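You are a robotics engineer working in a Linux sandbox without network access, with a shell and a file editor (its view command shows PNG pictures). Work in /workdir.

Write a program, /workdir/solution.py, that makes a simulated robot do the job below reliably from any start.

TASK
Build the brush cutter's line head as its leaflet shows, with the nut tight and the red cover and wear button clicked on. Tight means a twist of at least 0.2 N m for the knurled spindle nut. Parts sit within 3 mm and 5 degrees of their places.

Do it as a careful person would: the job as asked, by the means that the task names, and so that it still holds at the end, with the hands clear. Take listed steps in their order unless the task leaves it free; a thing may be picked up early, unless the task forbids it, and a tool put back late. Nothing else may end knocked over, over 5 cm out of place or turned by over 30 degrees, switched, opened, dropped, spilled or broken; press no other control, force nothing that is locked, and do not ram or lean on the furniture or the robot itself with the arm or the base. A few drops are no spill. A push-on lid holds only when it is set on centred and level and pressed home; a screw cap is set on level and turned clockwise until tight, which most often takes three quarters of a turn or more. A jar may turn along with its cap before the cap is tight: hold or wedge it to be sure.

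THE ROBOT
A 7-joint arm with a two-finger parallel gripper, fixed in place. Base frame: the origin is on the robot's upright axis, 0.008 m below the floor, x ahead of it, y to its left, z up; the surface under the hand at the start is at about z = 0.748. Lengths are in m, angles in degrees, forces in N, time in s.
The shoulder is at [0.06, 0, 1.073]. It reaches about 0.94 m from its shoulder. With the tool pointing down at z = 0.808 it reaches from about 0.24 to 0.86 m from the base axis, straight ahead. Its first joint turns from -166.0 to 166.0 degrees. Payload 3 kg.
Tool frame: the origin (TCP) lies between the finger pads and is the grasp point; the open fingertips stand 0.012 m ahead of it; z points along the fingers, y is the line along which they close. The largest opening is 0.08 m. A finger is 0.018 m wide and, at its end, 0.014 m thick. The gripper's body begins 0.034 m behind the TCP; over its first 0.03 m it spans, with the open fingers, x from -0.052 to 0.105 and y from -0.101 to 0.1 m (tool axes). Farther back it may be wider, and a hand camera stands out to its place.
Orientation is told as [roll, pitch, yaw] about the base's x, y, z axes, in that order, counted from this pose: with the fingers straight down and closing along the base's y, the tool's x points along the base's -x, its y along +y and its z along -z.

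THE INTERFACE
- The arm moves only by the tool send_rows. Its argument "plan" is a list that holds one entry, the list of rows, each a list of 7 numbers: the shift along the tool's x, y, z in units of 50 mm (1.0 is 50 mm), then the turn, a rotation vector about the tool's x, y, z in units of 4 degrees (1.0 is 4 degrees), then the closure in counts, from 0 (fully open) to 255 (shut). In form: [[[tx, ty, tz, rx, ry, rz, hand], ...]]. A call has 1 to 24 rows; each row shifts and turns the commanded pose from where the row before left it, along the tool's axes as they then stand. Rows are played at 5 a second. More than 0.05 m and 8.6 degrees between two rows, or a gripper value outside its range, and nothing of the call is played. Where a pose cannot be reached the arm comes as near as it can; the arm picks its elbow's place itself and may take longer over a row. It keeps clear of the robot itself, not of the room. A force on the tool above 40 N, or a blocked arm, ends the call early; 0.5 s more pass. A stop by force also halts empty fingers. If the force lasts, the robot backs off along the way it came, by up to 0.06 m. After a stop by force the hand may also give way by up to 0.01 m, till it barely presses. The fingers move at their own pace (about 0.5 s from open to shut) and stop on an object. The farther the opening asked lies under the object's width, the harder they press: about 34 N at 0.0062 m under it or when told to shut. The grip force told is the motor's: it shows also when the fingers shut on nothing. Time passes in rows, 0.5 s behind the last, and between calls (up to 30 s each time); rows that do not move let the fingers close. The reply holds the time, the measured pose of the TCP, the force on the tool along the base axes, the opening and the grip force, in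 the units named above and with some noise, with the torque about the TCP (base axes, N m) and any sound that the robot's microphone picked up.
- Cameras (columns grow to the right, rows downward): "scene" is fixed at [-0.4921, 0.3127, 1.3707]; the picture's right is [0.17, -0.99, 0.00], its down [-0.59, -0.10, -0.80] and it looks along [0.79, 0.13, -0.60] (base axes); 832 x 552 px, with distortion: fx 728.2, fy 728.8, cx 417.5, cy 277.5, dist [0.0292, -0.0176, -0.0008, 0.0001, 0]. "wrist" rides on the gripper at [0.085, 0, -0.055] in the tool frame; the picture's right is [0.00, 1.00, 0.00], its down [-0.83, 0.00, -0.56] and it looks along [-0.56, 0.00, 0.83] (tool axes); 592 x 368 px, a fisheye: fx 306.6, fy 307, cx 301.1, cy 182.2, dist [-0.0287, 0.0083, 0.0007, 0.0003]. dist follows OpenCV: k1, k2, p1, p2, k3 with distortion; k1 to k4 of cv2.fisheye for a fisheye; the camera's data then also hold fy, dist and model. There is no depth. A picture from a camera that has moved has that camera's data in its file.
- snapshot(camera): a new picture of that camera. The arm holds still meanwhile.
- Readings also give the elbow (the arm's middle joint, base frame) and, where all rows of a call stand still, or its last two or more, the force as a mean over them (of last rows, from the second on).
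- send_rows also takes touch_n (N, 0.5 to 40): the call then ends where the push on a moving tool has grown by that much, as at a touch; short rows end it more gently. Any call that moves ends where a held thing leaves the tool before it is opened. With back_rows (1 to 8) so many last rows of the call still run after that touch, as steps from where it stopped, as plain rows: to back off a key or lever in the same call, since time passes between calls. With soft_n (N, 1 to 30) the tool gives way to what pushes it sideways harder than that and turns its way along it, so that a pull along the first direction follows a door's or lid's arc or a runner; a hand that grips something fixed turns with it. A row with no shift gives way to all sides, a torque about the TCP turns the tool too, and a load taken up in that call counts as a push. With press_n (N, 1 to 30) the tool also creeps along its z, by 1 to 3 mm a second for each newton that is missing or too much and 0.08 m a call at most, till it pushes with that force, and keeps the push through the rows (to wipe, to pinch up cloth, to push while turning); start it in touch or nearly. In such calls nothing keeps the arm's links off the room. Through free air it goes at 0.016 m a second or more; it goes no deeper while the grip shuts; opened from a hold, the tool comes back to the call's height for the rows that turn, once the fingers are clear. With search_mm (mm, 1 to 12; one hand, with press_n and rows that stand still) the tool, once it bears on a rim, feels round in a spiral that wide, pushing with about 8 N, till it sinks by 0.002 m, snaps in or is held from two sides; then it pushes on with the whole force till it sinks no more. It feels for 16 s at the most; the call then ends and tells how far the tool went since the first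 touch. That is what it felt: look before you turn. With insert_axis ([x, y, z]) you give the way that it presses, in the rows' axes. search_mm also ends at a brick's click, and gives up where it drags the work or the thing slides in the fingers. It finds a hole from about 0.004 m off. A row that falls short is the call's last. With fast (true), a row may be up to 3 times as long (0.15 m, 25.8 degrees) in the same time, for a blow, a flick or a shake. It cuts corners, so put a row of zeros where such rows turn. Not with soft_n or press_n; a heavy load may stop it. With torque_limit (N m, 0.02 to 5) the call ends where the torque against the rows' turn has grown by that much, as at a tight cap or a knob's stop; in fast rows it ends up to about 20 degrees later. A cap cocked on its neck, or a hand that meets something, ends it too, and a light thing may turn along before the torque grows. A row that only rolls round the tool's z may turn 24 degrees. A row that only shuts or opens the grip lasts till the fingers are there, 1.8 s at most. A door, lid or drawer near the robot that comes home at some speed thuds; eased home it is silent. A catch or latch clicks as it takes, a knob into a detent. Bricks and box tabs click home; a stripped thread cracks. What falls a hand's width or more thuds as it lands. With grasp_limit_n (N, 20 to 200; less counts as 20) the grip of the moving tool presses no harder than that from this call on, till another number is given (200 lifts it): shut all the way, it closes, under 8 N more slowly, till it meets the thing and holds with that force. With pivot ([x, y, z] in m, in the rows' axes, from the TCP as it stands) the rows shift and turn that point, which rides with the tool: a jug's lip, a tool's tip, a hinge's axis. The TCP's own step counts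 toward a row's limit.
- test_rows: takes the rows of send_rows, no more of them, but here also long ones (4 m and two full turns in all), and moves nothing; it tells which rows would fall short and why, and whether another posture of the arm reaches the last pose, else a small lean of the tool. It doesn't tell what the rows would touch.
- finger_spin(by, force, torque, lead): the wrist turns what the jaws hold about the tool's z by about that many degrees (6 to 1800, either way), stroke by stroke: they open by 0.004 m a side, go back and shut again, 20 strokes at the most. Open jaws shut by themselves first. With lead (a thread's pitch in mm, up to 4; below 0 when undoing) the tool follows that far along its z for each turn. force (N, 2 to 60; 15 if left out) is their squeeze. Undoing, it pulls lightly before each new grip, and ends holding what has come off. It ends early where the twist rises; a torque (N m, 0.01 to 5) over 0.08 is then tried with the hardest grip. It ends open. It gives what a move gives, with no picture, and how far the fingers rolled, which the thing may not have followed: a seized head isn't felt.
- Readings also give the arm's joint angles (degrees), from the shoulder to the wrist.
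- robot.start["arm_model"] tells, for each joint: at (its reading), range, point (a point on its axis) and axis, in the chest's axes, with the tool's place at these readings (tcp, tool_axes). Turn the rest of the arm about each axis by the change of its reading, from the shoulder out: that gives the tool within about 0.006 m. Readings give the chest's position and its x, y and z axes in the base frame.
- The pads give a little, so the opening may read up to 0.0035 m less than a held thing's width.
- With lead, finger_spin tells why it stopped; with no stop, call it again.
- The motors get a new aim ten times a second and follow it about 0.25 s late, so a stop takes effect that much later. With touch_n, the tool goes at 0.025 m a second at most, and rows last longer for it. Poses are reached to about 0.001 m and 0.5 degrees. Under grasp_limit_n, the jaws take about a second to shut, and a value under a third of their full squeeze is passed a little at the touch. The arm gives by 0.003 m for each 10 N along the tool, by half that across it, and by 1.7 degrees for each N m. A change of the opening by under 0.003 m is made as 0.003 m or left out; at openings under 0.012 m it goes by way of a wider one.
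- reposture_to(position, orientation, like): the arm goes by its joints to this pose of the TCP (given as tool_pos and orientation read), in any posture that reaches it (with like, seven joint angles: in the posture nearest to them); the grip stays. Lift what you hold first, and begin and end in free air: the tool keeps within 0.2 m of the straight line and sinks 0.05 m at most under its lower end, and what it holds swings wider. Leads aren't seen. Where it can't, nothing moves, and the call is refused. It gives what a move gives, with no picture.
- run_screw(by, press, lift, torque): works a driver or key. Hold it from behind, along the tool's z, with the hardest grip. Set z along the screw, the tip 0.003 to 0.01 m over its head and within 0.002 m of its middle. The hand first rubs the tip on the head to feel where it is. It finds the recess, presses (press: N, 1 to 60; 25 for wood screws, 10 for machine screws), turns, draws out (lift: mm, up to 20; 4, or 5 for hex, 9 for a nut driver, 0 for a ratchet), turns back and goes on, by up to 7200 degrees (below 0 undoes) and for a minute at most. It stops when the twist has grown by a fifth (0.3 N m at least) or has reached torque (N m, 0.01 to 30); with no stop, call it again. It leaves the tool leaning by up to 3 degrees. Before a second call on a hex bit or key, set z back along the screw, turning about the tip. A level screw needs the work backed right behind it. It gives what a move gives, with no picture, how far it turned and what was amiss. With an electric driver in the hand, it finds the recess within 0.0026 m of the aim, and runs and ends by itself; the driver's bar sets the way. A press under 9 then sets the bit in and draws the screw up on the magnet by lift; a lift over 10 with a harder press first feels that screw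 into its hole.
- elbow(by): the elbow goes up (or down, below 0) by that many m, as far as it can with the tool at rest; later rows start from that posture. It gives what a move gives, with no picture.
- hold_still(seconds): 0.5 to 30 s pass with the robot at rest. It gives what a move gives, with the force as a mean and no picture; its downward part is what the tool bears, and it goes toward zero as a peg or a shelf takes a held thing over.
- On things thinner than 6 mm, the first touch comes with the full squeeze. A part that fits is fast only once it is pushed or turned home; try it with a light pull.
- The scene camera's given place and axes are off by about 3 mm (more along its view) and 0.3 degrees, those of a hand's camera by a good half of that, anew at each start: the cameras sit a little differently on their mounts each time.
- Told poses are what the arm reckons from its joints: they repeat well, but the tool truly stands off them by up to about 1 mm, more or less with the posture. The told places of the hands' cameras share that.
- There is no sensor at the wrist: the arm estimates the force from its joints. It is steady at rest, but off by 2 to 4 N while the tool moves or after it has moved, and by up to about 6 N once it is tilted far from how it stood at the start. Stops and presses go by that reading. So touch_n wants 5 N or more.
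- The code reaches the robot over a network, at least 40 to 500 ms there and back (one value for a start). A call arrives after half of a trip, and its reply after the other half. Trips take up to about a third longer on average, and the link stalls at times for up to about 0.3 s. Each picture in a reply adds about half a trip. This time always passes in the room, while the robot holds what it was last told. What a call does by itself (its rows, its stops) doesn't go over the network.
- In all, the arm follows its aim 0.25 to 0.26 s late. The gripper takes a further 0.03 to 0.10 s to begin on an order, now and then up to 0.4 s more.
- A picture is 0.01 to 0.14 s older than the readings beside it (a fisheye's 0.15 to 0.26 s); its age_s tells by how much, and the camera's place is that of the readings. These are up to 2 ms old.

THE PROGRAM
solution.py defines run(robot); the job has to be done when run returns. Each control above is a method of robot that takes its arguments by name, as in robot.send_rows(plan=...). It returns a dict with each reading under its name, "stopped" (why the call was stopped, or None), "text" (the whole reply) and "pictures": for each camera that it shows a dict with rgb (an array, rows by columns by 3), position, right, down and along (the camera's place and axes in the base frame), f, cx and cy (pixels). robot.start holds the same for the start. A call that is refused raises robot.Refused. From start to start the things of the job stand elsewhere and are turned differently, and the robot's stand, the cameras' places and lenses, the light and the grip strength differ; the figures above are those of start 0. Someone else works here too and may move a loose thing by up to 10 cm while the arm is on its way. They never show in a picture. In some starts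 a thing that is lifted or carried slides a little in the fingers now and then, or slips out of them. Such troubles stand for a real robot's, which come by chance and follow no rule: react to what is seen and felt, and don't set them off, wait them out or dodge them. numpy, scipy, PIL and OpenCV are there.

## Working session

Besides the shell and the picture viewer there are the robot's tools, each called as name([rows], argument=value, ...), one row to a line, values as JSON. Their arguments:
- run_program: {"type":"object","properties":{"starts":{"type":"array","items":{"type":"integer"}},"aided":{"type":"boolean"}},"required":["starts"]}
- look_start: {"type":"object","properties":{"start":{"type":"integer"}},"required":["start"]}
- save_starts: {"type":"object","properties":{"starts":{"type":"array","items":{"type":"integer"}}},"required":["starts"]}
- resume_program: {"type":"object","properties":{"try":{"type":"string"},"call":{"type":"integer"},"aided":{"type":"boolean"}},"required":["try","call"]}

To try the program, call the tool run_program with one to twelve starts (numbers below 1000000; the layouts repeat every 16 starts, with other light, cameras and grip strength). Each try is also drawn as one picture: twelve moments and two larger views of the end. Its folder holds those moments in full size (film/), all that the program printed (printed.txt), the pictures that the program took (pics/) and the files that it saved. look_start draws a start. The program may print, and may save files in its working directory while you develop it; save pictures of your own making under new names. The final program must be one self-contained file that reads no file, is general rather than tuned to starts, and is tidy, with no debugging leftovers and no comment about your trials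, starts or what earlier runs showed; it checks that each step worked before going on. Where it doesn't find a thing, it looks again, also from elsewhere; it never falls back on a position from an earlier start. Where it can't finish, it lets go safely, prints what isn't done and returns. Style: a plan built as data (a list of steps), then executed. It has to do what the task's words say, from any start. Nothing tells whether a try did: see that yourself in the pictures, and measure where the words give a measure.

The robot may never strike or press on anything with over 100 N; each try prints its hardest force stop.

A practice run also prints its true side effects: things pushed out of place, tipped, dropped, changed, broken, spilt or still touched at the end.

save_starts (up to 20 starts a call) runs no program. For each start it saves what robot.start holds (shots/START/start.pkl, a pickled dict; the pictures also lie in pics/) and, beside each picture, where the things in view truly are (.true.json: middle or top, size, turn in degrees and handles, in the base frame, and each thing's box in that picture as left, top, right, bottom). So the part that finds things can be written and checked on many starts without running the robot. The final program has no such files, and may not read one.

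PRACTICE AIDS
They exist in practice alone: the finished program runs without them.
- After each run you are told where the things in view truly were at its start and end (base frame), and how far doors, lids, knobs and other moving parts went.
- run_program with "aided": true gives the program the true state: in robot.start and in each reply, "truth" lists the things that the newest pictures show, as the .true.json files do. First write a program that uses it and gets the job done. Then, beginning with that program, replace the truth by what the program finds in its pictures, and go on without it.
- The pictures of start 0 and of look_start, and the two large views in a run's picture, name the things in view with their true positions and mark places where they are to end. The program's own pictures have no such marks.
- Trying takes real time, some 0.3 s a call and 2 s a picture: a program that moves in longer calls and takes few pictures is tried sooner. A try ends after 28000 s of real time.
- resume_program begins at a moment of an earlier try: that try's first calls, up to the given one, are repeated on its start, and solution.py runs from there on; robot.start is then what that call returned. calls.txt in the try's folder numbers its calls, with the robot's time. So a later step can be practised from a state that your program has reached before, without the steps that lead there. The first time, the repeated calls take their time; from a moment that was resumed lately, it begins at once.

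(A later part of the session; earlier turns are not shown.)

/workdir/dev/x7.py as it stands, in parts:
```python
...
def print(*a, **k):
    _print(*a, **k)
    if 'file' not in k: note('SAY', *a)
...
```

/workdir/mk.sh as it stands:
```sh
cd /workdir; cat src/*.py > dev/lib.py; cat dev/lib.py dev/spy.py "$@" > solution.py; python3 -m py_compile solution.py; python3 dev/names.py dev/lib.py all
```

run_program(starts=[393040,43,3101,3097,110], aided=true)

```text
start 393040: the program ran to its end; ended at 16 s after 7 calls; force stops 0; side effects: none; picture: runs/066_start393040/film.png
truly, at the start (base frame, m): grass cup middle [0.237, 0.379, 0.74], turned 17.0 degrees; drive plate middle [-0.03, 0.656, 0.74], turned 68.0 degrees; spool housing middle [0.019, 0.451, 0.752], turned 132.0 degrees; line eyelet middle [0.388, 0.59, 0.744], turned 94.0 degrees; line eyelet middle [0.095, 0.751, 0.744], turned -101.0 degrees; bump spring middle [0.432, 0.426, 0.745], turned -51.0 degrees; wound line spool middle [0.354, 0.468, 0.753], turned -177.0 degrees; bump knob middle [0.53, 0.341, 0.748], turned 105.0 degrees; knurled spindle nut middle [0.146, 0.406, 0.745], turned -153.0 degrees; spool cover middle [0.499, 0.516, 0.744], turned -31.0 degrees; wear button middle [0.098, 0.597, 0.742], turned -59.0 degrees
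truly, at the end (base frame, m): grass cup middle [0.237, 0.379, 0.74], turned 17.0 degrees; drive plate middle [-0.03, 0.656, 0.74], turned 68.0 degrees; spool housing middle [0.019, 0.451, 0.752], turned 132.0 degrees; line eyelet middle [0.388, 0.59, 0.744], turned 94.0 degrees; line eyelet middle [0.095, 0.751, 0.744], turned -101.0 degrees; bump spring middle [0.432, 0.426, 0.745], turned -51.0 degrees; wound line spool middle [0.354, 0.468, 0.753], turned -177.0 degrees; bump knob middle [0.53, 0.341, 0.748], turned 105.0 degrees; knurled spindle nut middle [0.146, 0.406, 0.745], turned -153.0 degrees; spool cover middle [0.499, 0.516, 0.744], turned -31.0 degrees; wear button middle [0.098, 0.597, 0.742], turned -59.0 degrees; line head leaflet middle [0.344, 0.768, 0.867], turned -5.0 degrees
[88.2, -23.0, 1.7, 139.9, 0.8, 63.1, -0.3] [0. 0. 0.]
[73.9, 2.6, -4.7, 137.8, 0.8, 39.5, -1.1]

start 43: the program ran to its end; ended at 16 s after 7 calls; force stops 0; side effects: none; picture: runs/066_start43/film.png
truly, at the start (base frame, m): grass cup middle [0.126, 0.637, 0.748], turned -66.0 degrees; drive plate middle [-0.015, 0.721, 0.748], turned -175.0 degrees; spool housing middle [0.093, 0.477, 0.76], turned -26.0 degrees; line eyelet middle [0.239, 0.461, 0.751], turned -93.0 degrees; line eyelet middle [0.044, 0.771, 0.751], turned 128.0 degrees; bump spring middle [0.37, 0.498, 0.752], turned -51.0 degrees; wound line spool middle [0.452, 0.627, 0.761], turned 119.0 degrees; bump knob middle [0.405, 0.39, 0.756], turned -128.0 degrees; knurled spindle nut middle [0.083, 0.38, 0.753], turned 27.0 degrees; spool cover middle [0.525, 0.5, 0.752], turned -173.0 degrees; wear button middle [0.324, 0.41, 0.749], turned 124.0 degrees
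truly, at the end (base frame, m): grass cup middle [0.126, 0.637, 0.748], turned -66.0 degrees; drive plate middle [-0.015, 0.721, 0.748], turned -175.0 degrees; spool housing middle [0.093, 0.477, 0.76], turned -26.0 degrees; line eyelet middle [0.239, 0.461, 0.751], turned -93.0 degrees; line eyelet middle [0.044, 0.771, 0.751], turned 128.0 degrees; bump spring middle [0.37, 0.498, 0.752], turned -51.0 degrees; wound line spool middle [0.452, 0.627, 0.761], turned 119.0 degrees; bump knob middle [0.405, 0.39, 0.756], turned -128.0 degrees; knurled spindle nut middle [0.083, 0.38, 0.753], turned 27.0 degrees; spool cover middle [0.525, 0.5, 0.752], turned -173.0 degrees; wear button middle [0.324, 0.41, 0.749], turned 124.0 degrees; line head leaflet middle [0.295, 0.808, 0.874], turned -2.0 degrees
[88.8, -23.0, 1.2, 140.1, 0.6, 62.8, -0.4] [0. 0. 0.]
[75.0, 7.8, -4.4, 130.6, 0.9, 41.7, -0.8]

start 3101: the program ran to its end; ended at 8 s after 3 calls; force stops 0; side effects: none; picture: runs/066_start3101/film.png
truly, at the start (base frame, m): grass cup middle [0.074, 0.468, 0.752], turned -60.0 degrees; drive plate middle [-0.047, 0.427, 0.752], turned -156.0 degrees; spool housing middle [0.259, 0.442, 0.764], turned 175.0 degrees; line eyelet middle [-0.071, 0.658, 0.756], turned -172.0 degrees; line eyelet middle [-0.005, 0.507, 0.756], turned 16.0 degrees; bump spring middle [0.529, 0.543, 0.757], turned -18.0 degrees; wound line spool middle [0.476, 0.445, 0.765], turned -87.0 degrees; bump knob middle [0.071, 0.633, 0.76], turned 139.0 degrees; knurled spindle nut middle [0.367, 0.505, 0.757], turned 157.0 degrees; spool cover middle [0.395, 0.655, 0.756], turned 70.0 degrees; wear button middle [0.114, 0.544, 0.754], turned -10.0 degrees
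truly, at the end (base frame, m): grass cup middle [0.074, 0.468, 0.752], turned -60.0 degrees; drive plate middle [-0.047, 0.427, 0.752], turned -156.0 degrees; spool housing middle [0.259, 0.442, 0.764], turned 175.0 degrees; line eyelet middle [-0.071, 0.658, 0.756], turned -172.0 degrees; line eyelet middle [-0.005, 0.507, 0.756], turned 16.0 degrees; bump spring middle [0.529, 0.543, 0.757], turned -18.0 degrees; wound line spool middle [0.476, 0.445, 0.765], turned -87.0 degrees; bump knob middle [0.071, 0.633, 0.76], turned 139.0 degrees; knurled spindle nut middle [0.367, 0.505, 0.757], turned 157.0 degrees; spool cover middle [0.395, 0.655, 0.756], turned 70.0 degrees; wear button middle [0.114, 0.544, 0.754], turned -10.0 degrees; line head leaflet middle [0.173, 0.839, 0.879], turned 1.0 degrees
[89.3, -23.0, 0.7, 139.9, 0.2, 63.2, 0.0] [0. 0. 0.]
[77.5, 13.1, -3.5, 123.2, 1.6, 43.7, -1.4]

start 3097: the program ran to its end; ended at 9 s after 3 calls; force stops 0; side effects: none; picture: runs/066_start3097/film.png
truly, at the start (base frame, m): grass cup middle [0.393, 0.398, 0.74], turned -129.0 degrees; drive plate middle [0.092, 0.62, 0.74], turned -52.0 degrees; spool housing middle [0.091, 0.477, 0.752], turned -35.0 degrees; line eyelet middle [-0.008, 0.409, 0.743], turned -35.0 degrees; line eyelet middle [0.115, 0.765, 0.743], turned 153.0 degrees; bump spring middle [0.202, 0.464, 0.744], turned -48.0 degrees; wound line spool middle [0.431, 0.525, 0.753], turned 154.0 degrees; bump knob middle [0.267, 0.466, 0.748], turned -81.0 degrees; knurled spindle nut middle [0.192, 0.533, 0.745], turned 87.0 degrees; spool cover middle [0.57, 0.571, 0.744], turned 168.0 degrees; wear button middle [0.492, 0.415, 0.741], turned 62.0 degrees
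truly, at the end (base frame, m): grass cup middle [0.393, 0.398, 0.74], turned -129.0 degrees; drive plate middle [0.092, 0.62, 0.74], turned -52.0 degrees; spool housing middle [0.091, 0.477, 0.752], turned -35.0 degrees; line eyelet middle [-0.008, 0.409, 0.743], turned -35.0 degrees; line eyelet middle [0.115, 0.765, 0.743], turned 153.0 degrees; bump spring middle [0.202, 0.464, 0.744], turned -48.0 degrees; wound line spool middle [0.431, 0.525, 0.753], turned 154.0 degrees; bump knob middle [0.267, 0.466, 0.748], turned -81.0 degrees; knurled spindle nut middle [0.192, 0.533, 0.745], turned 87.0 degrees; spool cover middle [0.57, 0.571, 0.744], turned 168.0 degrees; wear button middle [0.492, 0.415, 0.741], turned 62.0 degrees; line head leaflet middle [0.389, 0.817, 0.866], turned -6.0 degrees
[87.2, -23.0, 2.6, 140.0, 1.2, 63.1, -1.1] [0. 0. 0.]
[76.4, 15.1, -8.0, 120.3, 2.8, 44.5, -2.0]

start 110: the program ran to its end; ended at 10 s after 3 calls; force stops 0; side effects: none; picture: runs/066_start110/film.png
truly, at the start (base frame, m): grass cup middle [0.313, 0.611, 0.756], turned 76.0 degrees; drive plate middle [0.067, 0.78, 0.756], turned 105.0 degrees; spool housing middle [0.061, 0.635, 0.768], turned -175.0 degrees; line eyelet middle [0.044, 0.547, 0.759], turned -53.0 degrees; line eyelet middle [0.405, 0.723, 0.759], turned -50.0 degrees; bump spring middle [0.184, 0.536, 0.76], turned 98.0 degrees; wound line spool middle [0.41, 0.647, 0.769], turned -77.0 degrees; bump knob middle [0.399, 0.506, 0.764], turned 24.0 degrees; knurled spindle nut middle [0.151, 0.746, 0.761], turned 114.0 degrees; spool cover middle [0.562, 0.668, 0.76], turned 40.0 degrees; wear button middle [0.384, 0.84, 0.757], turned -176.0 degrees
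truly, at the end (base frame, m): grass cup middle [0.313, 0.611, 0.756], turned 76.0 degrees; drive plate middle [0.067, 0.78, 0.756], turned 105.0 degrees; spool housing middle [0.061, 0.635, 0.768], turned -175.0 degrees; line eyelet middle [0.044, 0.547, 0.759], turned -53.0 degrees; line eyelet middle [0.405, 0.723, 0.759], turned -50.0 degrees; bump spring middle [0.184, 0.536, 0.76], turned 98.0 degrees; wound line spool middle [0.41, 0.647, 0.769], turned -77.0 degrees; bump knob middle [0.399, 0.506, 0.764], turned 24.0 degrees; knurled spindle nut middle [0.151, 0.746, 0.761], turned 114.0 degrees; spool cover middle [0.562, 0.668, 0.76], turned 40.0 degrees; wear button middle [0.384, 0.84, 0.757], turned -176.0 degrees; line head leaflet middle [0.304, 0.984, 0.882], turned 6.0 degrees
[89.8, -23.0, 0.1, 140.0, 0.2, 63.0, -0.3] [0. 0. 0.]
[79.3, 34.7, -4.2, 89.0, 2.8, 56.2, -1.7]
```

```bash
cd /workdir; cut -c1-330 runs/066_start393040/log.txt | grep -v UNWIND | sed 's/position=.*like/like/' | head; sh mk.sh dev/x7.py; cat dev/sum.py; cat lg.sh
```

```text
#1 2s reposture_to like=[75, -35, 70, 115, 20, 80, 75] [-394.9, 206.8, 1149.9] [-3.6, -12.5, 62.4] F [0.9, -0.7, 0.9] Tz 0.06 g 80.1 0 J [75, -35, 70, 115, 20, 80, 75]
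#2 6s reposture_to like=[100, -85, 30, 90, 10, 70, 55] [-236.7, -245.4, 1614.4] [106.6, -62.5, 13.6] F [0.3, 2.6, 0.2] Tz 0.19 g 80.1 0 J [160, -28, 62, 85, -78, 105, 96]
#3 9s reposture_to like=[85, -70, -25, 120, -5, 60, 25] [314.8, 155.8, 1527.9] [61.0, -40.3, 10.5] F [-1.7, 1.4, -0.8] Tz -0.07 g 80.1 0 J [85, -70, -25, 120, -5, 60, 25]
#4 12s reposture_to like=[90.0, -23, 0, 140, 0, 63, 0] [59.6, 419.8, 1088.5] [0.0, 0.1, 89.7] F [0.8, -0.7, 1.0] Tz 0.0 g 80.1 0 J [88, -23, 2, 140, 1, 63, 0]
SAY [88.2, -23.0, 1.7, 139.9, 0.8, 63.1, -0.3] [0. 0. 0.]
#5 16s  plan=11 [235.2, 461.7, 934.9] [0.3, -0.1, 69.7] F [-0.2, 0.2, 1.2] Tz 0.08 g 80.1 0 J [74, 3, -5, 138, 1, 40, -1]
#6 pic 1
SAY [73.9, 2.6, -4.7, 137.8, 0.8, 39.5, -1.1]
unused local seat in press_home
# one-line summaries of runs
import glob,re,sys
for r in sorted(glob.glob('/workdir/runs/'+sys.argv[1]+'*'),key=lambda r:int(r.split('start')[1])):
    out=[];n=0;prev=''
    for l in open(r+'/log.txt'):
        w=l.split()
        if l.startswith('TAKE'):
            if n>1: out.append('p%d'%n)
            n=0; m=re.search(r'tilt (\d+) lean (-?\d+)',l); out.append(l[5:].split(' [')[0].split()[-1][:3]+('/t'+m[1] if m[1]!='0' else '')+('/l'+m[2] if m[2]!='0' else ''))
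        if l.startswith('  over'): n+=1
        if l.startswith('INSPECT'):
            if n>1: out.append('p%d'%n)
            n=0
        if l.startswith('  slip'):
            z=float(re.findall(r'-?\d+\.?\d*',l)[4])
            if abs(z)>1.2: out.append('slid%.1f'%z)
        if l.startswith('  twist'): out.append('T'+w[1])
        if l.startswith('DROP'): out.append('DROP'+re.sub(' +',' ',l[l.index('['):].strip()))
        if l.startswith('  UNKNOWN'): out.append('U:'+l[10:].split(' [')[0].split()[-1][:3]+re.sub(' +',' ',l[l.index('['):].strip()))
        if l.startswith('SEARCH'): out.append('S')
        if l.startswith('SAY Try') or l.startswith('SAY Put'): out.append('!'+l.split(': ')[1][:22].strip()+'!')
        if 'passed its limit' in l: out.append('FORCE'+w[0])
        if l.startswith('Traceback'): out.append('CRASH')
    print(r.split('start')[1]+':',*out)
# brief log of a run
sed -n '/^head/,$p' /workdir/runs/$1/log.txt | grep -v -E '^#[0-9]+ [0-9]+s  plan=[0-9]+ (touch_n=[0-9.]+ )?\[.* g [0-9.]+ [0-9]+( J \[[-0-9, ]+\])?( stopped in row [0-9]+: touch)?$' | grep -v -E '^#[0-9]+ (pic|test_rows.*every row is in reach)' | cut -c1-420
```

run_program(starts=[393040,573365,110118,605015,264648,16953,769898,230459,431180,296269,194126,912799], aided=true)

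```text
start 393040: the program ran to its end; ended at 716 s after 429 calls; force stops 0; side effects: none; picture: runs/067_start393040/film.png
truly, at the start (base frame, m): grass cup middle [0.237, 0.379, 0.74], turned 17.0 degrees; drive plate middle [-0.03, 0.656, 0.74], turned 68.0 degrees; spool housing middle [0.019, 0.451, 0.752], turned 132.0 degrees; line eyelet middle [0.388, 0.59, 0.744], turned 94.0 degrees; line eyelet middle [0.095, 0.751, 0.744], turned -101.0 degrees; bump spring middle [0.432, 0.426, 0.745], turned -51.0 degrees; wound line spool middle [0.354, 0.468, 0.753], turned -177.0 degrees; bump knob middle [0.53, 0.341, 0.748], turned 105.0 degrees; knurled spindle nut middle [0.146, 0.406, 0.745], turned -153.0 degrees; spool cover middle [0.499, 0.516, 0.744], turned -31.0 degrees; wear button middle [0.098, 0.597, 0.742], turned -59.0 degrees
truly, at the end (base frame, m): spool housing middle [0.24, 0.51, 0.817], turned 172.0 degrees; line eyelet middle [0.197, 0.517, 0.825], turned 173.0 degrees; line eyelet middle [0.284, 0.505, 0.825], turned -8.0 degrees; bump knob middle [0.241, 0.511, 0.845], turned 139.0 degrees; spool cover middle [0.24, 0.51, 0.84], turned -1.0 degrees; wear button middle [0.241, 0.511, 0.861], turned -76.0 degrees; line head leaflet middle [0.344, 0.768, 0.867], turned -5.0 degrees
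truly, parts that move: door lever turns from 0 (shut) to 40 (open) degrees: -0 at the start, -0 to -0 on the way, -0 at the end
Trying to fit the spool cover: it slipped out of the fingers.
The line head is built.

start 573365: the program ran to its end; ended at 842 s after 397 calls; force stops 1, the hardest at 40 N; side effects: none; picture: runs/067_start573365/film.png
truly, at the start (base frame, m): grass cup middle [0.341, 0.344, 0.748], turned 157.0 degrees; drive plate middle [0.501, 0.57, 0.748], turned 41.0 degrees; spool housing middle [0.432, 0.403, 0.76], turned -137.0 degrees; line eyelet middle [0.68, 0.121, 0.751], turned 82.0 degrees; line eyelet middle [0.517, 0.195, 0.751], turned 62.0 degrees; bump spring middle [0.633, -0.025, 0.752], turned 108.0 degrees; wound line spool middle [0.596, 0.148, 0.761], turned -146.0 degrees; bump knob middle [0.443, 0.152, 0.756], turned 146.0 degrees; knurled spindle nut middle [0.455, 0.291, 0.753], turned -145.0 degrees; spool cover middle [0.719, 0.021, 0.752], turned -151.0 degrees; wear button middle [0.662, 0.205, 0.749], turned 73.0 degrees
truly, at the end (base frame, m): spool housing middle [0.56, 0.251, 0.825], turned 133.0 degrees; line eyelet middle [0.53, 0.284, 0.832], turned -46.0 degrees; bump knob middle [0.561, 0.252, 0.853], turned 150.0 degrees; spool cover middle [0.56, 0.251, 0.847], turned -127.0 degrees; wear button middle [0.561, 0.252, 0.868], turned -23.0 degrees; line head leaflet middle [0.751, 0.449, 0.875], turned -52.0 degrees
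The line head is built.

start 110118: the program ran to its end; ended at 793 s after 421 calls; force stops 0; side effects: none; picture: runs/067_start110118/film.png
truly, at the start (base frame, m): grass cup middle [0.455, 0.18, 0.756], turned -143.0 degrees; drive plate middle [0.416, 0.334, 0.755], turned -23.0 degrees; spool housing middle [0.481, 0.438, 0.767], turned -162.0 degrees; line eyelet middle [0.752, 0.313, 0.759], turned -114.0 degrees; line eyelet middle [0.312, 0.395, 0.759], turned -73.0 degrees; bump spring middle [0.524, 0.145, 0.76], turned 103.0 degrees; wound line spool middle [0.747, 0.166, 0.769], turned 137.0 degrees; bump knob middle [0.568, 0.094, 0.763], turned -38.0 degrees; knurled spindle nut middle [0.568, 0.376, 0.761], turned -171.0 degrees; spool cover middle [0.78, 0.024, 0.76], turned -149.0 degrees; wear button middle [0.498, 0.261, 0.757], turned -36.0 degrees
truly, at the end (base frame, m): spool housing middle [0.602, 0.265, 0.833], turned 132.0 degrees; line eyelet middle [0.632, 0.231, 0.84], turned -49.0 degrees; line eyelet middle [0.573, 0.298, 0.84], turned -49.0 degrees; bump knob middle [0.603, 0.265, 0.86], turned -18.0 degrees; spool cover middle [0.602, 0.265, 0.855], turned -119.0 degrees; wear button middle [0.603, 0.265, 0.876], turned -46.0 degrees; line head leaflet middle [0.797, 0.476, 0.882], turned -55.0 degrees
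The line head is built.

start 605015: the program ran to its end; ended at 662 s after 373 calls; force stops 0; side effects: none; picture: runs/067_start605015/film.png
truly, at the start (base frame, m): grass cup middle [0.236, 0.441, 0.751], turned -87.0 degrees; drive plate middle [0.408, 0.353, 0.751], turned 54.0 degrees; spool housing middle [0.392, 0.535, 0.763], turned -57.0 degrees; line eyelet middle [0.286, 0.49, 0.755], turned 169.0 degrees; line eyelet middle [0.572, 0.274, 0.755], turned -164.0 degrees; bump spring middle [0.445, 0.428, 0.756], turned -139.0 degrees; wound line spool middle [0.686, 0.169, 0.764], turned 161.0 degrees; bump knob middle [0.654, 0.293, 0.759], turned -34.0 degrees; knurled spindle nut middle [0.479, 0.596, 0.756], turned -113.0 degrees; spool cover middle [0.792, 0.235, 0.755], turned -30.0 degrees; wear button middle [0.703, 0.374, 0.753], turned 103.0 degrees
truly, at the end (base frame, m): spool housing middle [0.553, 0.387, 0.828], turned -41.0 degrees; line eyelet middle [0.586, 0.359, 0.836], turned 139.0 degrees; line eyelet middle [0.52, 0.416, 0.836], turned 139.0 degrees; bump knob middle [0.553, 0.388, 0.856], turned -3.0 degrees; spool cover middle [0.553, 0.387, 0.85], turned -10.0 degrees; wear button middle [0.553, 0.388, 0.872], turned -46.0 degrees; line head leaflet middle [0.726, 0.58, 0.878], turned -39.0 degrees
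The line head is built.

start 264648: the program ran to its end; ended at 736 s after 430 calls; force stops 0; side effects: none; picture: runs/067_start264648/film.png
truly, at the start (base frame, m): grass cup middle [0.096, 0.552, 0.752], turned -94.0 degrees; drive plate middle [0.007, 0.37, 0.752], turned 83.0 degrees; spool housing middle [0.12, 0.428, 0.764], turned -5.0 degrees; line eyelet middle [0.344, 0.658, 0.755], turned 19.0 degrees; line eyelet middle [0.016, 0.629, 0.755], turned 66.0 degrees; bump spring middle [0.412, 0.6, 0.756], turned 53.0 degrees; wound line spool middle [0.513, 0.353, 0.765], turned -54.0 degrees; bump knob middle [0.202, 0.58, 0.76], turned 86.0 degrees; knurled spindle nut middle [0.478, 0.569, 0.757], turned -117.0 degrees; spool cover middle [0.353, 0.386, 0.756], turned -170.0 degrees; wear button middle [0.472, 0.452, 0.753], turned 95.0 degrees; base gasket middle [0.703, 0.365, 0.761], turned -5.0 degrees
truly, at the end (base frame, m): spool housing middle [0.305, 0.52, 0.829], turned -7.0 degrees; line eyelet middle [0.261, 0.525, 0.836], turned -7.0 degrees; bump knob middle [0.305, 0.52, 0.856], turned 142.0 degrees; spool cover middle [0.305, 0.52, 0.851], turned -166.0 degrees; wear button middle [0.305, 0.52, 0.872], turned 114.0 degrees; line head leaflet middle [0.357, 0.797, 0.878], turned -10.0 degrees
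The line head is built.

start 16953: the program ran to its end; ended at 650 s after 381 calls; force stops 0; side effects: none; picture: runs/067_start16953/film.png
truly, at the start (base frame, m): grass cup middle [0.393, 0.398, 0.75], turned -129.0 degrees; drive plate middle [0.092, 0.62, 0.75], turned -52.0 degrees; spool housing middle [0.091, 0.477, 0.762], turned -35.0 degrees; line eyelet middle [-0.008, 0.409, 0.753], turned -35.0 degrees; line eyelet middle [0.115, 0.765, 0.753], turned 153.0 degrees; bump spring middle [0.202, 0.464, 0.754], turned -48.0 degrees; wound line spool middle [0.431, 0.525, 0.763], turned 154.0 degrees; bump knob middle [0.267, 0.466, 0.758], turned -81.0 degrees; knurled spindle nut middle [0.192, 0.533, 0.755], turned 87.0 degrees; spool cover middle [0.57, 0.571, 0.754], turned 168.0 degrees; wear button middle [0.492, 0.415, 0.751], turned 62.0 degrees
truly, at the end (base frame, m): spool housing middle [0.295, 0.578, 0.827], turned -4.0 degrees; line eyelet middle [0.251, 0.581, 0.834], turned -4.0 degrees; line eyelet middle [0.339, 0.576, 0.834], turned 176.0 degrees; bump knob middle [0.296, 0.578, 0.854], turned -85.0 degrees; spool cover middle [0.295, 0.578, 0.849], turned -176.0 degrees; wear button middle [0.296, 0.578, 0.87], turned 88.0 degrees; line head leaflet middle [0.389, 0.817, 0.876], turned -6.0 degrees
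The line head is built.

start 769898: the program ran to its end; ended at 659 s after 392 calls; force stops 0; side effects: none; picture: runs/067_start769898/film.png
truly, at the start (base frame, m): grass cup middle [0.438, 0.259, 0.749], turned 97.0 degrees; drive plate middle [0.328, 0.269, 0.749], turned 130.0 degrees; spool housing middle [0.414, 0.427, 0.761], turned -78.0 degrees; line eyelet middle [0.317, 0.466, 0.752], turned 125.0 degrees; line eyelet middle [0.205, 0.282, 0.752], turned -172.0 degrees; bump spring middle [0.548, 0.356, 0.753], turned 65.0 degrees; wound line spool middle [0.5, 0.074, 0.762], turned 142.0 degrees; bump knob middle [0.645, 0.07, 0.757], turned -49.0 degrees; knurled spindle nut middle [0.365, 0.212, 0.754], turned -168.0 degrees; spool cover middle [0.778, 0.03, 0.753], turned 150.0 degrees; wear button middle [0.619, 0.157, 0.75], turned -146.0 degrees; line head leaflet middle [0.757, 0.38, 0.875], turned -39.0 degrees
truly, at the end (base frame, m): spool housing middle [0.526, 0.226, 0.826], turned -45.0 degrees; line eyelet middle [0.557, 0.194, 0.833], turned 135.0 degrees; line eyelet middle [0.495, 0.257, 0.833], turned 135.0 degrees; bump knob middle [0.526, 0.226, 0.853], turned -34.0 degrees; spool cover middle [0.526, 0.226, 0.848], turned 175.0 degrees; wear button middle [0.526, 0.226, 0.869], turned 139.0 degrees; line head leaflet middle [0.757, 0.38, 0.875], turned -39.0 degrees
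The line head is built.

start 230459: the program ran to its end; ended at 820 s after 396 calls; force stops 0; side effects: none; picture: runs/067_start230459/film.png
truly, at the start (base frame, m): grass cup middle [0.126, 0.637, 0.744], turned -66.0 degrees; drive plate middle [-0.015, 0.721, 0.744], turned -175.0 degrees; spool housing middle [0.093, 0.477, 0.756], turned -26.0 degrees; line eyelet middle [0.239, 0.461, 0.747], turned -93.0 degrees; line eyelet middle [0.044, 0.771, 0.747], turned 128.0 degrees; bump spring middle [0.37, 0.498, 0.748], turned -51.0 degrees; wound line spool middle [0.452, 0.627, 0.757], turned 119.0 degrees; bump knob middle [0.405, 0.39, 0.752], turned -128.0 degrees; knurled spindle nut middle [0.083, 0.38, 0.749], turned 27.0 degrees; spool cover middle [0.525, 0.5, 0.748], turned -173.0 degrees; wear button middle [0.324, 0.41, 0.745], turned 124.0 degrees
truly, at the end (base frame, m): spool housing middle [0.257, 0.529, 0.821], turned 3.0 degrees; line eyelet middle [0.213, 0.527, 0.828], turned -177.0 degrees; line eyelet middle [0.301, 0.532, 0.828], turned -177.0 degrees; bump knob middle [0.257, 0.53, 0.848], turned -107.0 degrees; spool cover middle [0.257, 0.529, 0.843], turned -153.0 degrees; wear button middle [0.257, 0.53, 0.864], turned 125.0 degrees; line head leaflet middle [0.295, 0.808, 0.87], turned -2.0 degrees
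truly, parts that move: door lever turns from 0 (shut) to 40 (open) degrees: -0 at the start, -0 to -0 on the way, -0 at the end
The line head is built.

start 431180: the program ran to its end; ended at 673 s after 415 calls; force stops 0; side effects: none; picture: runs/067_start431180/film.png
truly, at the start (base frame, m): grass cup middle [0.642, 0.193, 0.742], turned -175.0 degrees; drive plate middle [0.622, 0.463, 0.742], turned 57.0 degrees; spool housing middle [0.43, 0.491, 0.754], turned -36.0 degrees; line eyelet middle [0.401, 0.356, 0.746], turned 152.0 degrees; line eyelet middle [0.292, 0.382, 0.746], turned -53.0 degrees; bump spring middle [0.559, 0.085, 0.747], turned -128.0 degrees; wound line spool middle [0.49, 0.36, 0.755], turned -67.0 degrees; bump knob middle [0.469, 0.226, 0.75], turned 125.0 degrees; knurled spindle nut middle [0.591, 0.603, 0.747], turned 23.0 degrees; spool cover middle [0.762, 0.112, 0.746], turned 112.0 degrees; wear button middle [0.685, -0.015, 0.744], turned 122.0 degrees
truly, at the end (base frame, m): spool housing middle [0.613, 0.312, 0.819], turned -48.0 degrees; line eyelet middle [0.642, 0.28, 0.827], turned 132.0 degrees; line eyelet middle [0.584, 0.345, 0.827], turned -49.0 degrees; bump knob middle [0.614, 0.313, 0.847], turned 128.0 degrees; spool cover middle [0.613, 0.312, 0.841], turned 134.0 degrees; wear button middle [0.614, 0.313, 0.863], turned 125.0 degrees; line head leaflet middle [0.85, 0.47, 0.869], turned -46.0 degrees
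Trying to fit the first eyelet: it slipped out of the fingers.
The line head is built.

start 296269: the program ran to its end; ended at 1003 s after 515 calls; force stops 0; side effects: none; picture: runs/067_start296269/film.png
truly, at the start (base frame, m): grass cup middle [0.073, 0.468, 0.749], turned -60.0 degrees; drive plate middle [-0.047, 0.426, 0.748], turned -156.0 degrees; spool housing middle [0.258, 0.442, 0.76], turned 175.0 degrees; line eyelet middle [-0.071, 0.658, 0.752], turned -172.0 degrees; line eyelet middle [-0.005, 0.507, 0.752], turned 16.0 degrees; bump spring middle [0.529, 0.543, 0.753], turned -18.0 degrees; wound line spool middle [0.476, 0.445, 0.762], turned -87.0 degrees; bump knob middle [0.071, 0.633, 0.756], turned 139.0 degrees; knurled spindle nut middle [0.367, 0.505, 0.754], turned 157.0 degrees; spool cover middle [0.395, 0.655, 0.753], turned 70.0 degrees; wear button middle [0.114, 0.544, 0.75], turned -10.0 degrees; line head leaflet middle [0.173, 0.839, 0.875], turned 1.0 degrees
truly, at the end (base frame, m): spool housing middle [0.227, 0.585, 0.826], turned -180.0 degrees; line eyelet middle [0.183, 0.585, 0.833], turned -180.0 degrees; line eyelet middle [0.271, 0.585, 0.833], turned 0.0 degrees; bump knob middle [0.226, 0.586, 0.853], turned -97.0 degrees; spool cover middle [0.227, 0.585, 0.848], turned 83.0 degrees; wear button middle [0.226, 0.586, 0.869], turned -1.0 degrees; line head leaflet middle [0.173, 0.839, 0.875], turned 1.0 degrees
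Trying to fit the line spool: it slipped out of the fingers.
Trying to fit the line spool: it slipped out of the fingers.
Trying to fit the bump knob: it slipped out of the fingers.
Trying to fit the spool cover: it slipped out of the fingers.
The line head is built.

start 194126: the program ran to its end; ended at 813 s after 407 calls; force stops 0; side effects: none; picture: runs/067_start194126/film.png
truly, at the start (base frame, m): grass cup middle [0.654, 0.211, 0.749], turned 31.0 degrees; drive plate middle [0.599, 0.504, 0.749], turned 60.0 degrees; spool housing middle [0.492, 0.406, 0.761], turned 140.0 degrees; line eyelet middle [0.418, 0.356, 0.752], turned -98.0 degrees; line eyelet middle [0.797, 0.225, 0.752], turned -95.0 degrees; bump spring middle [0.509, 0.249, 0.753], turned 53.0 degrees; wound line spool middle [0.747, 0.167, 0.762], turned -122.0 degrees; bump knob middle [0.64, 0.076, 0.757], turned -21.0 degrees; knurled spindle nut middle [0.634, 0.421, 0.754], turned 69.0 degrees; spool cover middle [0.87, 0.075, 0.753], turned -5.0 degrees; wear button middle [0.866, 0.323, 0.75], turned 139.0 degrees
truly, at the end (base frame, m): spool housing middle [0.689, 0.315, 0.826], turned 140.0 degrees; line eyelet middle [0.655, 0.343, 0.833], turned -40.0 degrees; line eyelet middle [0.723, 0.287, 0.833], turned -40.0 degrees; bump knob middle [0.688, 0.315, 0.853], turned -2.0 degrees; spool cover middle [0.689, 0.315, 0.848], turned 24.0 degrees; wear button middle [0.688, 0.315, 0.869], turned 148.0 degrees; line head leaflet middle [0.911, 0.481, 0.875], turned -39.0 degrees
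The line head is built.

start 912799: the program ran to its end; ended at 860 s after 427 calls; force stops 0; side effects: none; picture: runs/067_start912799/film.png
truly, at the start (base frame, m): grass cup middle [0.563, 0.302, 0.741], turned -138.0 degrees; drive plate middle [0.487, 0.279, 0.741], turned 126.0 degrees; spool housing middle [0.514, 0.468, 0.753], turned -20.0 degrees; line eyelet middle [0.615, 0.169, 0.744], turned 53.0 degrees; line eyelet middle [0.563, 0.605, 0.744], turned -68.0 degrees; bump spring middle [0.799, 0.151, 0.745], turned -29.0 degrees; wound line spool middle [0.764, 0.253, 0.754], turned 44.0 degrees; bump knob middle [0.462, 0.356, 0.749], turned -122.0 degrees; knurled spindle nut middle [0.329, 0.428, 0.746], turned -21.0 degrees; spool cover middle [0.738, 0.057, 0.745], turned 60.0 degrees; wear button middle [0.593, 0.395, 0.742], turned -72.0 degrees
truly, at the end (base frame, m): spool housing middle [0.654, 0.341, 0.818], turned -45.0 degrees; line eyelet middle [0.685, 0.309, 0.825], turned 134.0 degrees; line eyelet middle [0.623, 0.372, 0.825], turned -46.0 degrees; bump knob middle [0.654, 0.341, 0.846], turned -130.0 degrees; spool cover middle [0.654, 0.341, 0.84], turned 93.0 degrees; wear button middle [0.654, 0.341, 0.861], turned 11.0 degrees; line head leaflet middle [0.827, 0.496, 0.868], turned -39.0 degrees
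The line head is built.
```

```bash
cd /workdir; python3 dev/sum.py 067; grep -B6 -A5 'passed its limit' runs/067_start573365/log.txt | cut -c1-330; grep -c UNWIND runs/067*/log.txt
```

```text
16953: cup pla hou nut T0.30 eye p2 eye p3 spr p2 spo kno cov but
110118: cup pla eye S U:eye[ 60. 145. 9.] tilt 0 pic 36 eye/l-22 S U:eye[ 61. 145. 9.] tilt 0 pic 43 eye hou nut T0.44 eye eye spr p3 spo kno cov but
194126: cup pla cov/l12 but/l30 hou S U:hou[-132. -66. 18.] tilt 0 pic 39 hou nut T0.39 eye eye spr spo kno cov but
230459: cup pla p3 eye/l12 eye/l30 hou nut T0.25 eye p2 eye spr spo kno cov but
264648: cup pla eye hou nut T0.45 eye p4 eye spr p3 spo kno cov but
296269: cup slid4.5 pla hou nut T0.35 eye p2 eye spr spo !it slipped out of the! S U:spo[ 174. -131. 20.] tilt 0 pic 65 spo !it slipped out of the! spo kno !it slipped out of the! S kno/t180/l22 kno/t180/l33 kno/t99/l33 kno kno cov !it slipped out of the! S U:cov[148. 50. 11.] tilt 0 pic 108 cov but
393040: cup pla eye eye/l38 hou nut T0.30 eye eye spr spo slid4.9 kno cov !it slipped out of the! S U:cov[158. 10. 10.] tilt 0 pic 79 cov but
431180: cup pla nut/l12 hou nut T0.39 eye !it slipped out of the! S U:eye[-177. -10. 10.] tilt 0 pic 50 eye p8 eye spr slid-1.6 p2 spo kno cov but
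573365: cup pla eye/l12 hou nut T0.32 eye eye spr spo S U:spo[ 152. -101. 19.] tilt 0 pic 64 spo kno cov FORCE#353 but
605015: cup pla hou nut T0.30 eye slid1.2 eye spr p3 spo kno cov but
769898: cup pla S U:pla[-101. -50. 6.] tilt 0 pic 30 pla spr hou nut T0.29 eye eye spr p2 spo kno cov but
912799: cup slid3.6 pla slid-1.3 but/l12 hou nut T0.47 eye p2 eye spr spo kno slid4.5 cov but
#348 test_rows every row is in reach
TAKE spool cover [276. -47.   0.] tilt 0 lean 0 twist -2 w 53 cost 0
#349 742s  plan=12 [717.9, 20.2, 818.5] [-0.2, -0.2, 0.2] F [1.0, -1.9, 0.9] Tz 0.0 g 68.6 0 J [26, 43, -27, 101, 26, 43, -14]
#350 pic 77
#351 744s  plan=2 [718.9, 21.1, 781.5] [0.0, 0.2, 0.2] F [2.2, -0.8, 0.7] Tz -0.07 g 68.6 0 J [25, 47, -26, 99, 29, 41, -16]
#352 746s  plan=7 touch_n=8 [720.1, 20.7, 764.1] [0.0, 0.2, 0.2] F [2.2, -1.9, 1.7] Tz 0.16 g 68.6 0 J [24, 49, -25, 98, 30, 40, -16]
#353 748s  plan=1 [719.9, 20.8, 763.7] [0.0, 0.2, 0.2] F [1.4, -2.4, 1.9] Tz 0.24 g 53.9 30 J [24, 49, -24, 98, 30, 40, -16] stopped in row 1: the force on the tool passed its limit at 40 N
#354 pic 78
  bias 78 0.77 [-0.1   0.25 -0.22 -0.    0.09 -0.  ] true [ 0.5  0.2 -0.2] 0
#355 751s  plan=5 [719.8, 21.0, 807.8] [0.0, 0.1, 0.2] F [1.7, -2.1, 1.3] Tz 0.05 g 53.9 31 J [26, 44, -26, 100, 27, 43, -15]
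#356 753s  plan=7 [590.1, 88.4, 807.9] [-0.2, 0.1, 15.2] F [1.8, -0.7, -1.7] Tz -0.05 g 53.9 31 J [37, 28, -25, 128, 25, 28, -23]
#357 757s  plan=14 [560.3, 252.7, 902.6] [-0.1, 0.3, 23.8] F [1.5, -2.4, 0.7] Tz 0.0 g 53.9 31 J [53, 18, -26, 124, 12, 40, -5]
runs/067_start110118/log.txt:1
runs/067_start16953/log.txt:1
runs/067_start194126/log.txt:1
runs/067_start230459/log.txt:1
runs/067_start264648/log.txt:1
runs/067_start296269/log.txt:1
runs/067_start393040/log.txt:4
runs/067_start431180/log.txt:1
runs/067_start573365/log.txt:1
runs/067_start605015/log.txt:1
runs/067_start769898/log.txt:1
runs/067_start912799/log.txt:1
```

```bash
cd /workdir; python3 - <<'E'
import glob,re
n=0
for r in sorted(glob.glob('runs/0[3-6]*/log.txt')):
    last=''
    for l in open(r):
        if l.startswith('TAKE'): last=l[5:].split(' [')[0]+' '+' '.join(l.split(']')[1].split()[:4]); n+='cover' in last
        if 'passed its limit' in l and last:
            print(r[5:-8],last,l.split()[0],l.split()[2],re.search(r'g [\d.]+ \d+',l)[0],l.split('limit')[1].strip()[:10])
print(n)
E
cat src/15_dims.py | sed -n 1,90p
```

```text
035_start109 spool housing tilt 0 lean 0 #107 plan=1 g 4.2 1 at 40 N
035_start111 wear button tilt 0 lean 0 #680 plan=15 g 0.0 0 at 40 N
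036_start111 spool housing tilt 0 lean 0 #170 plan=21 g 80.0 0 at 40 N
047_start2011 bump knob tilt 0 lean 0 #376 plan=1 g 42.1 35 at 40 N
048_start271053 spool housing tilt 0 lean 0 #107 plan=1 g 3.8 38 at 40 N
048_start686900 spool housing tilt 0 lean 0 #109 plan=1 g 4.7 2 at 77 N
048_start727185 spool housing tilt 0 lean 0 #109 plan=1 g 3.8 40 at 40 N
067_start573365 spool cover tilt 0 lean 0 #353 plan=1 g 53.9 30 at 40 N
103
GEAR_HEAD = Shape(
    [Prism(0, 6, hx=55.8, hy=69.6, y=29, edges="top foot"),
     Prism(6, 41, hx=25.1, hy=11, y=82, edges="top"),
     Prism(6, 46, hx=19, hy=36, y=36, edges=""),
     Prism(6, 44, r=24.6, edges="side"),
     Prism(44, 50, r=19.9, edges="top"),
     Prism(50, 53, r=10.1, edges="top"),
     Prism(53, 69, r=6.8, hy=5),
     Prism(69, 80.4, r=3.8, edges="top side")]
    + [Prism(6, 10.8, r=4.6, x=x, y=y, edges="top") for x in (-45, 45) for y in (-30.3, 87.5)],
    keyed=True)
LEAFLET = Shape([Prism(-2, 0, hx=210, hy=149, y=149, edges="top")], spacing=8, keyed=True)
LEAFLET_SLOPE = Pose(R=turn((60, 0, 0)))
CUP = Shape([Prism(0, 11.6, r=28.9), hole(2.2, 11.6, r=26.2, edges="top"), hole(0, 2.2, r=12, edges="top")])
PLATE = Shape([Prism(0, 11.4, r=21.9), hole(0, 11.4, r=7.4, hy=5.4, edges="top")], spacing=1.0, keyed=True)
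HOUSING = Shape(
    [Prism(0, 36, r=48.8, hx=45.8), hole(3.8, 36, r=45.6, hx=42.7), hole(0, 3.8, r=7.5, hy=5.6)]
    + [hole(16.5, 36, hx=1.6, hy=6.2, x=x, edges="top foot side") for x in (-44.25, 44.25)],
    keyed=True)
NUT = Shape([Prism(0, 15.6, r=12.5), Prism(15.6, 20.8, r=7.3)], spacing=1.2)
EYELET = Shape(
    [Prism(0, 18.4, hx=2.6, hy=5.5, edges="top foot")] + [Prism(0, 18.4, hx=1.2, hy=8.4, x=x) for x in (-3.7, 3.7)],
    spacing=1.0, keyed=True, marks=[bore_mark(x, 9.5, 2.7) for x in (-4.9, 4.9)])
COILS = Shape([Prism(0, 20.2, r=10.5), hole(0, 20.2, r=8.5)], spacing=1.2,
              marks=[Prism(0, 20.2, r=10.5).outline(z, 1.2) for z in range(2, 19, 2)])
SPRING = Shape([Prism(0, 1, r=9.5, edges=""), Prism(1, 20.2, r=10.5), hole(0, 20.2, r=8.5, edges="top")], spacing=1.2,
               when_tipped=COILS)
SPOOL = Shape([Prism(0, 2.2, r=32.1), Prism(2.2, 25.5, r=29.5), Prism(25.5, 27.8, r=32.1), Prism(27.8, 37.5, r=18),
               hole(0, 37.5, r=13.8, edges="top")])
KNOB = Shape([Prism(0, 2.7, r=25), Prism(2.7, 26.3, r=21.4), Prism(26.3, 28, r=21.4, taper=1.7, edges="top"),
              hole(21.5, 28, r=9.3)])
COVER = Shape([Prism(0, 5.3, r=42, edges=""), Prism(5.3, 7.7, r=50), Prism(7.7, 19.6, r=26.1),
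               hole(0, 19.6, r=22.2, edges="top")])
BUTTON_CAP = [Prism(6, 11.5, r=17), Prism(11.5, 15, r=17, taper=3.5, edges="top")]
BUTTON = Shape([Prism(0, 6, r=8.5, edges=""), *BUTTON_CAP], spacing=1.2,
               when_tipped=Shape([Prism(0, 6, r=8.5), *BUTTON_CAP], spacing=1.2))
SPINDLE_TOP = 81.0

# Colours against the bench top, as the lowest and highest lightness, warmth and greenness.
STEEL = ((-0.9, -0.6, -0.2), (0.9, 0.12, 0.08))
WHITE = ((-0.2, -0.6, -0.2), (0.9, 0.1, 0.08))
BLACK = ((-2.5, -0.6, -0.2), (-0.3, -0.05, 0.05))
BRASS = ((-1.0, 0.25, 0.03), (0.6, 1.3, 0.4))
YELLOW = ((-0.8, 0.5, 0.12), (0.4, 2.5, 1.0))
RED = ((-1.0, 0.3, -1.5), (0.2, 2.0, -0.3))

STANDING, ON_SIDE, ON_END, UPSIDE_DOWN = (0, 0, 0), (0, 90, 0), (90, 0, 0), (0, 180, 0)


@dataclass(frozen=True, eq=False)
class Part:
    """A loose part. The fingers take it where it is `width` wide, with their tips `tips` above its foot.

    `lies` lists, as rotation vectors, how it may lie after a fall. `least_match` tells how well it has to
    match the pictures to count as seen: standing, and tipped over.
    """
    name: str
    shape: Shape
    colour: tuple
    width: float
    tips: float
    lies: tuple
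    least_match: tuple = (0.45, 0.4)

    def margin(self, score, pose):
        return score - self.least_match[pose.tipped]


GRASS_CUP = Part("grass cup", CUP, STEEL, 57, 2, (UPSIDE_DOWN, ON_SIDE))
DRIVE_PLATE = Part("drive plate", PLATE, BRASS, 43.5, 5, (ON_SIDE,), (0.55, 0.45))
SPOOL_HOUSING = Part("spool housing", HOUSING, BLACK, 4, 13, (ON_END,))
SPINDLE_NUT = Part("spindle nut", NUT, BLACK, 25, 6, (UPSIDE_DOWN, ON_SIDE, (0, 135, 0)))
FIRST_EYELET = Part("first eyelet", EYELET, STEEL, 10, 4, (ON_SIDE, ON_END), (0.38, 0.33))
SECOND_EYELET = Part("second eyelet", EYELET, STEEL, 10, 4, (ON_SIDE, ON_END), (0.38, 0.33))
BUMP_SPRING = Part("bump spring", SPRING, STEEL, 21.5, 5, (ON_SIDE,), (0.38, 0.25))
LINE_SPOOL = Part("line spool", SPOOL, WHITE, 35.5, 29.5, (UPSIDE_DOWN, ON_SIDE))
BUMP_KNOB = Part("bump knob", KNOB, YELLOW, 42.5, 13, (UPSIDE_DOWN, (0, 99, 0)))
SPOOL_COVER = Part("spool cover", COVER, RED, 53, 9.3, (UPSIDE_DOWN,))
WEAR_BUTTON = Part("wear button", BUTTON, STEEL, 33, 4, (UPSIDE_DOWN, ON_SIDE))
PLAINEST_FIRST = (SPOOL_COVER, SPOOL_HOUSING, LINE_SPOOL, BUMP_KNOB, DRIVE_PLATE, GRASS_CUP, SPINDLE_NUT,
                  WEAR_BUTTON, BUMP_SPRING, FIRST_EYELET, SECOND_EYELET)
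```

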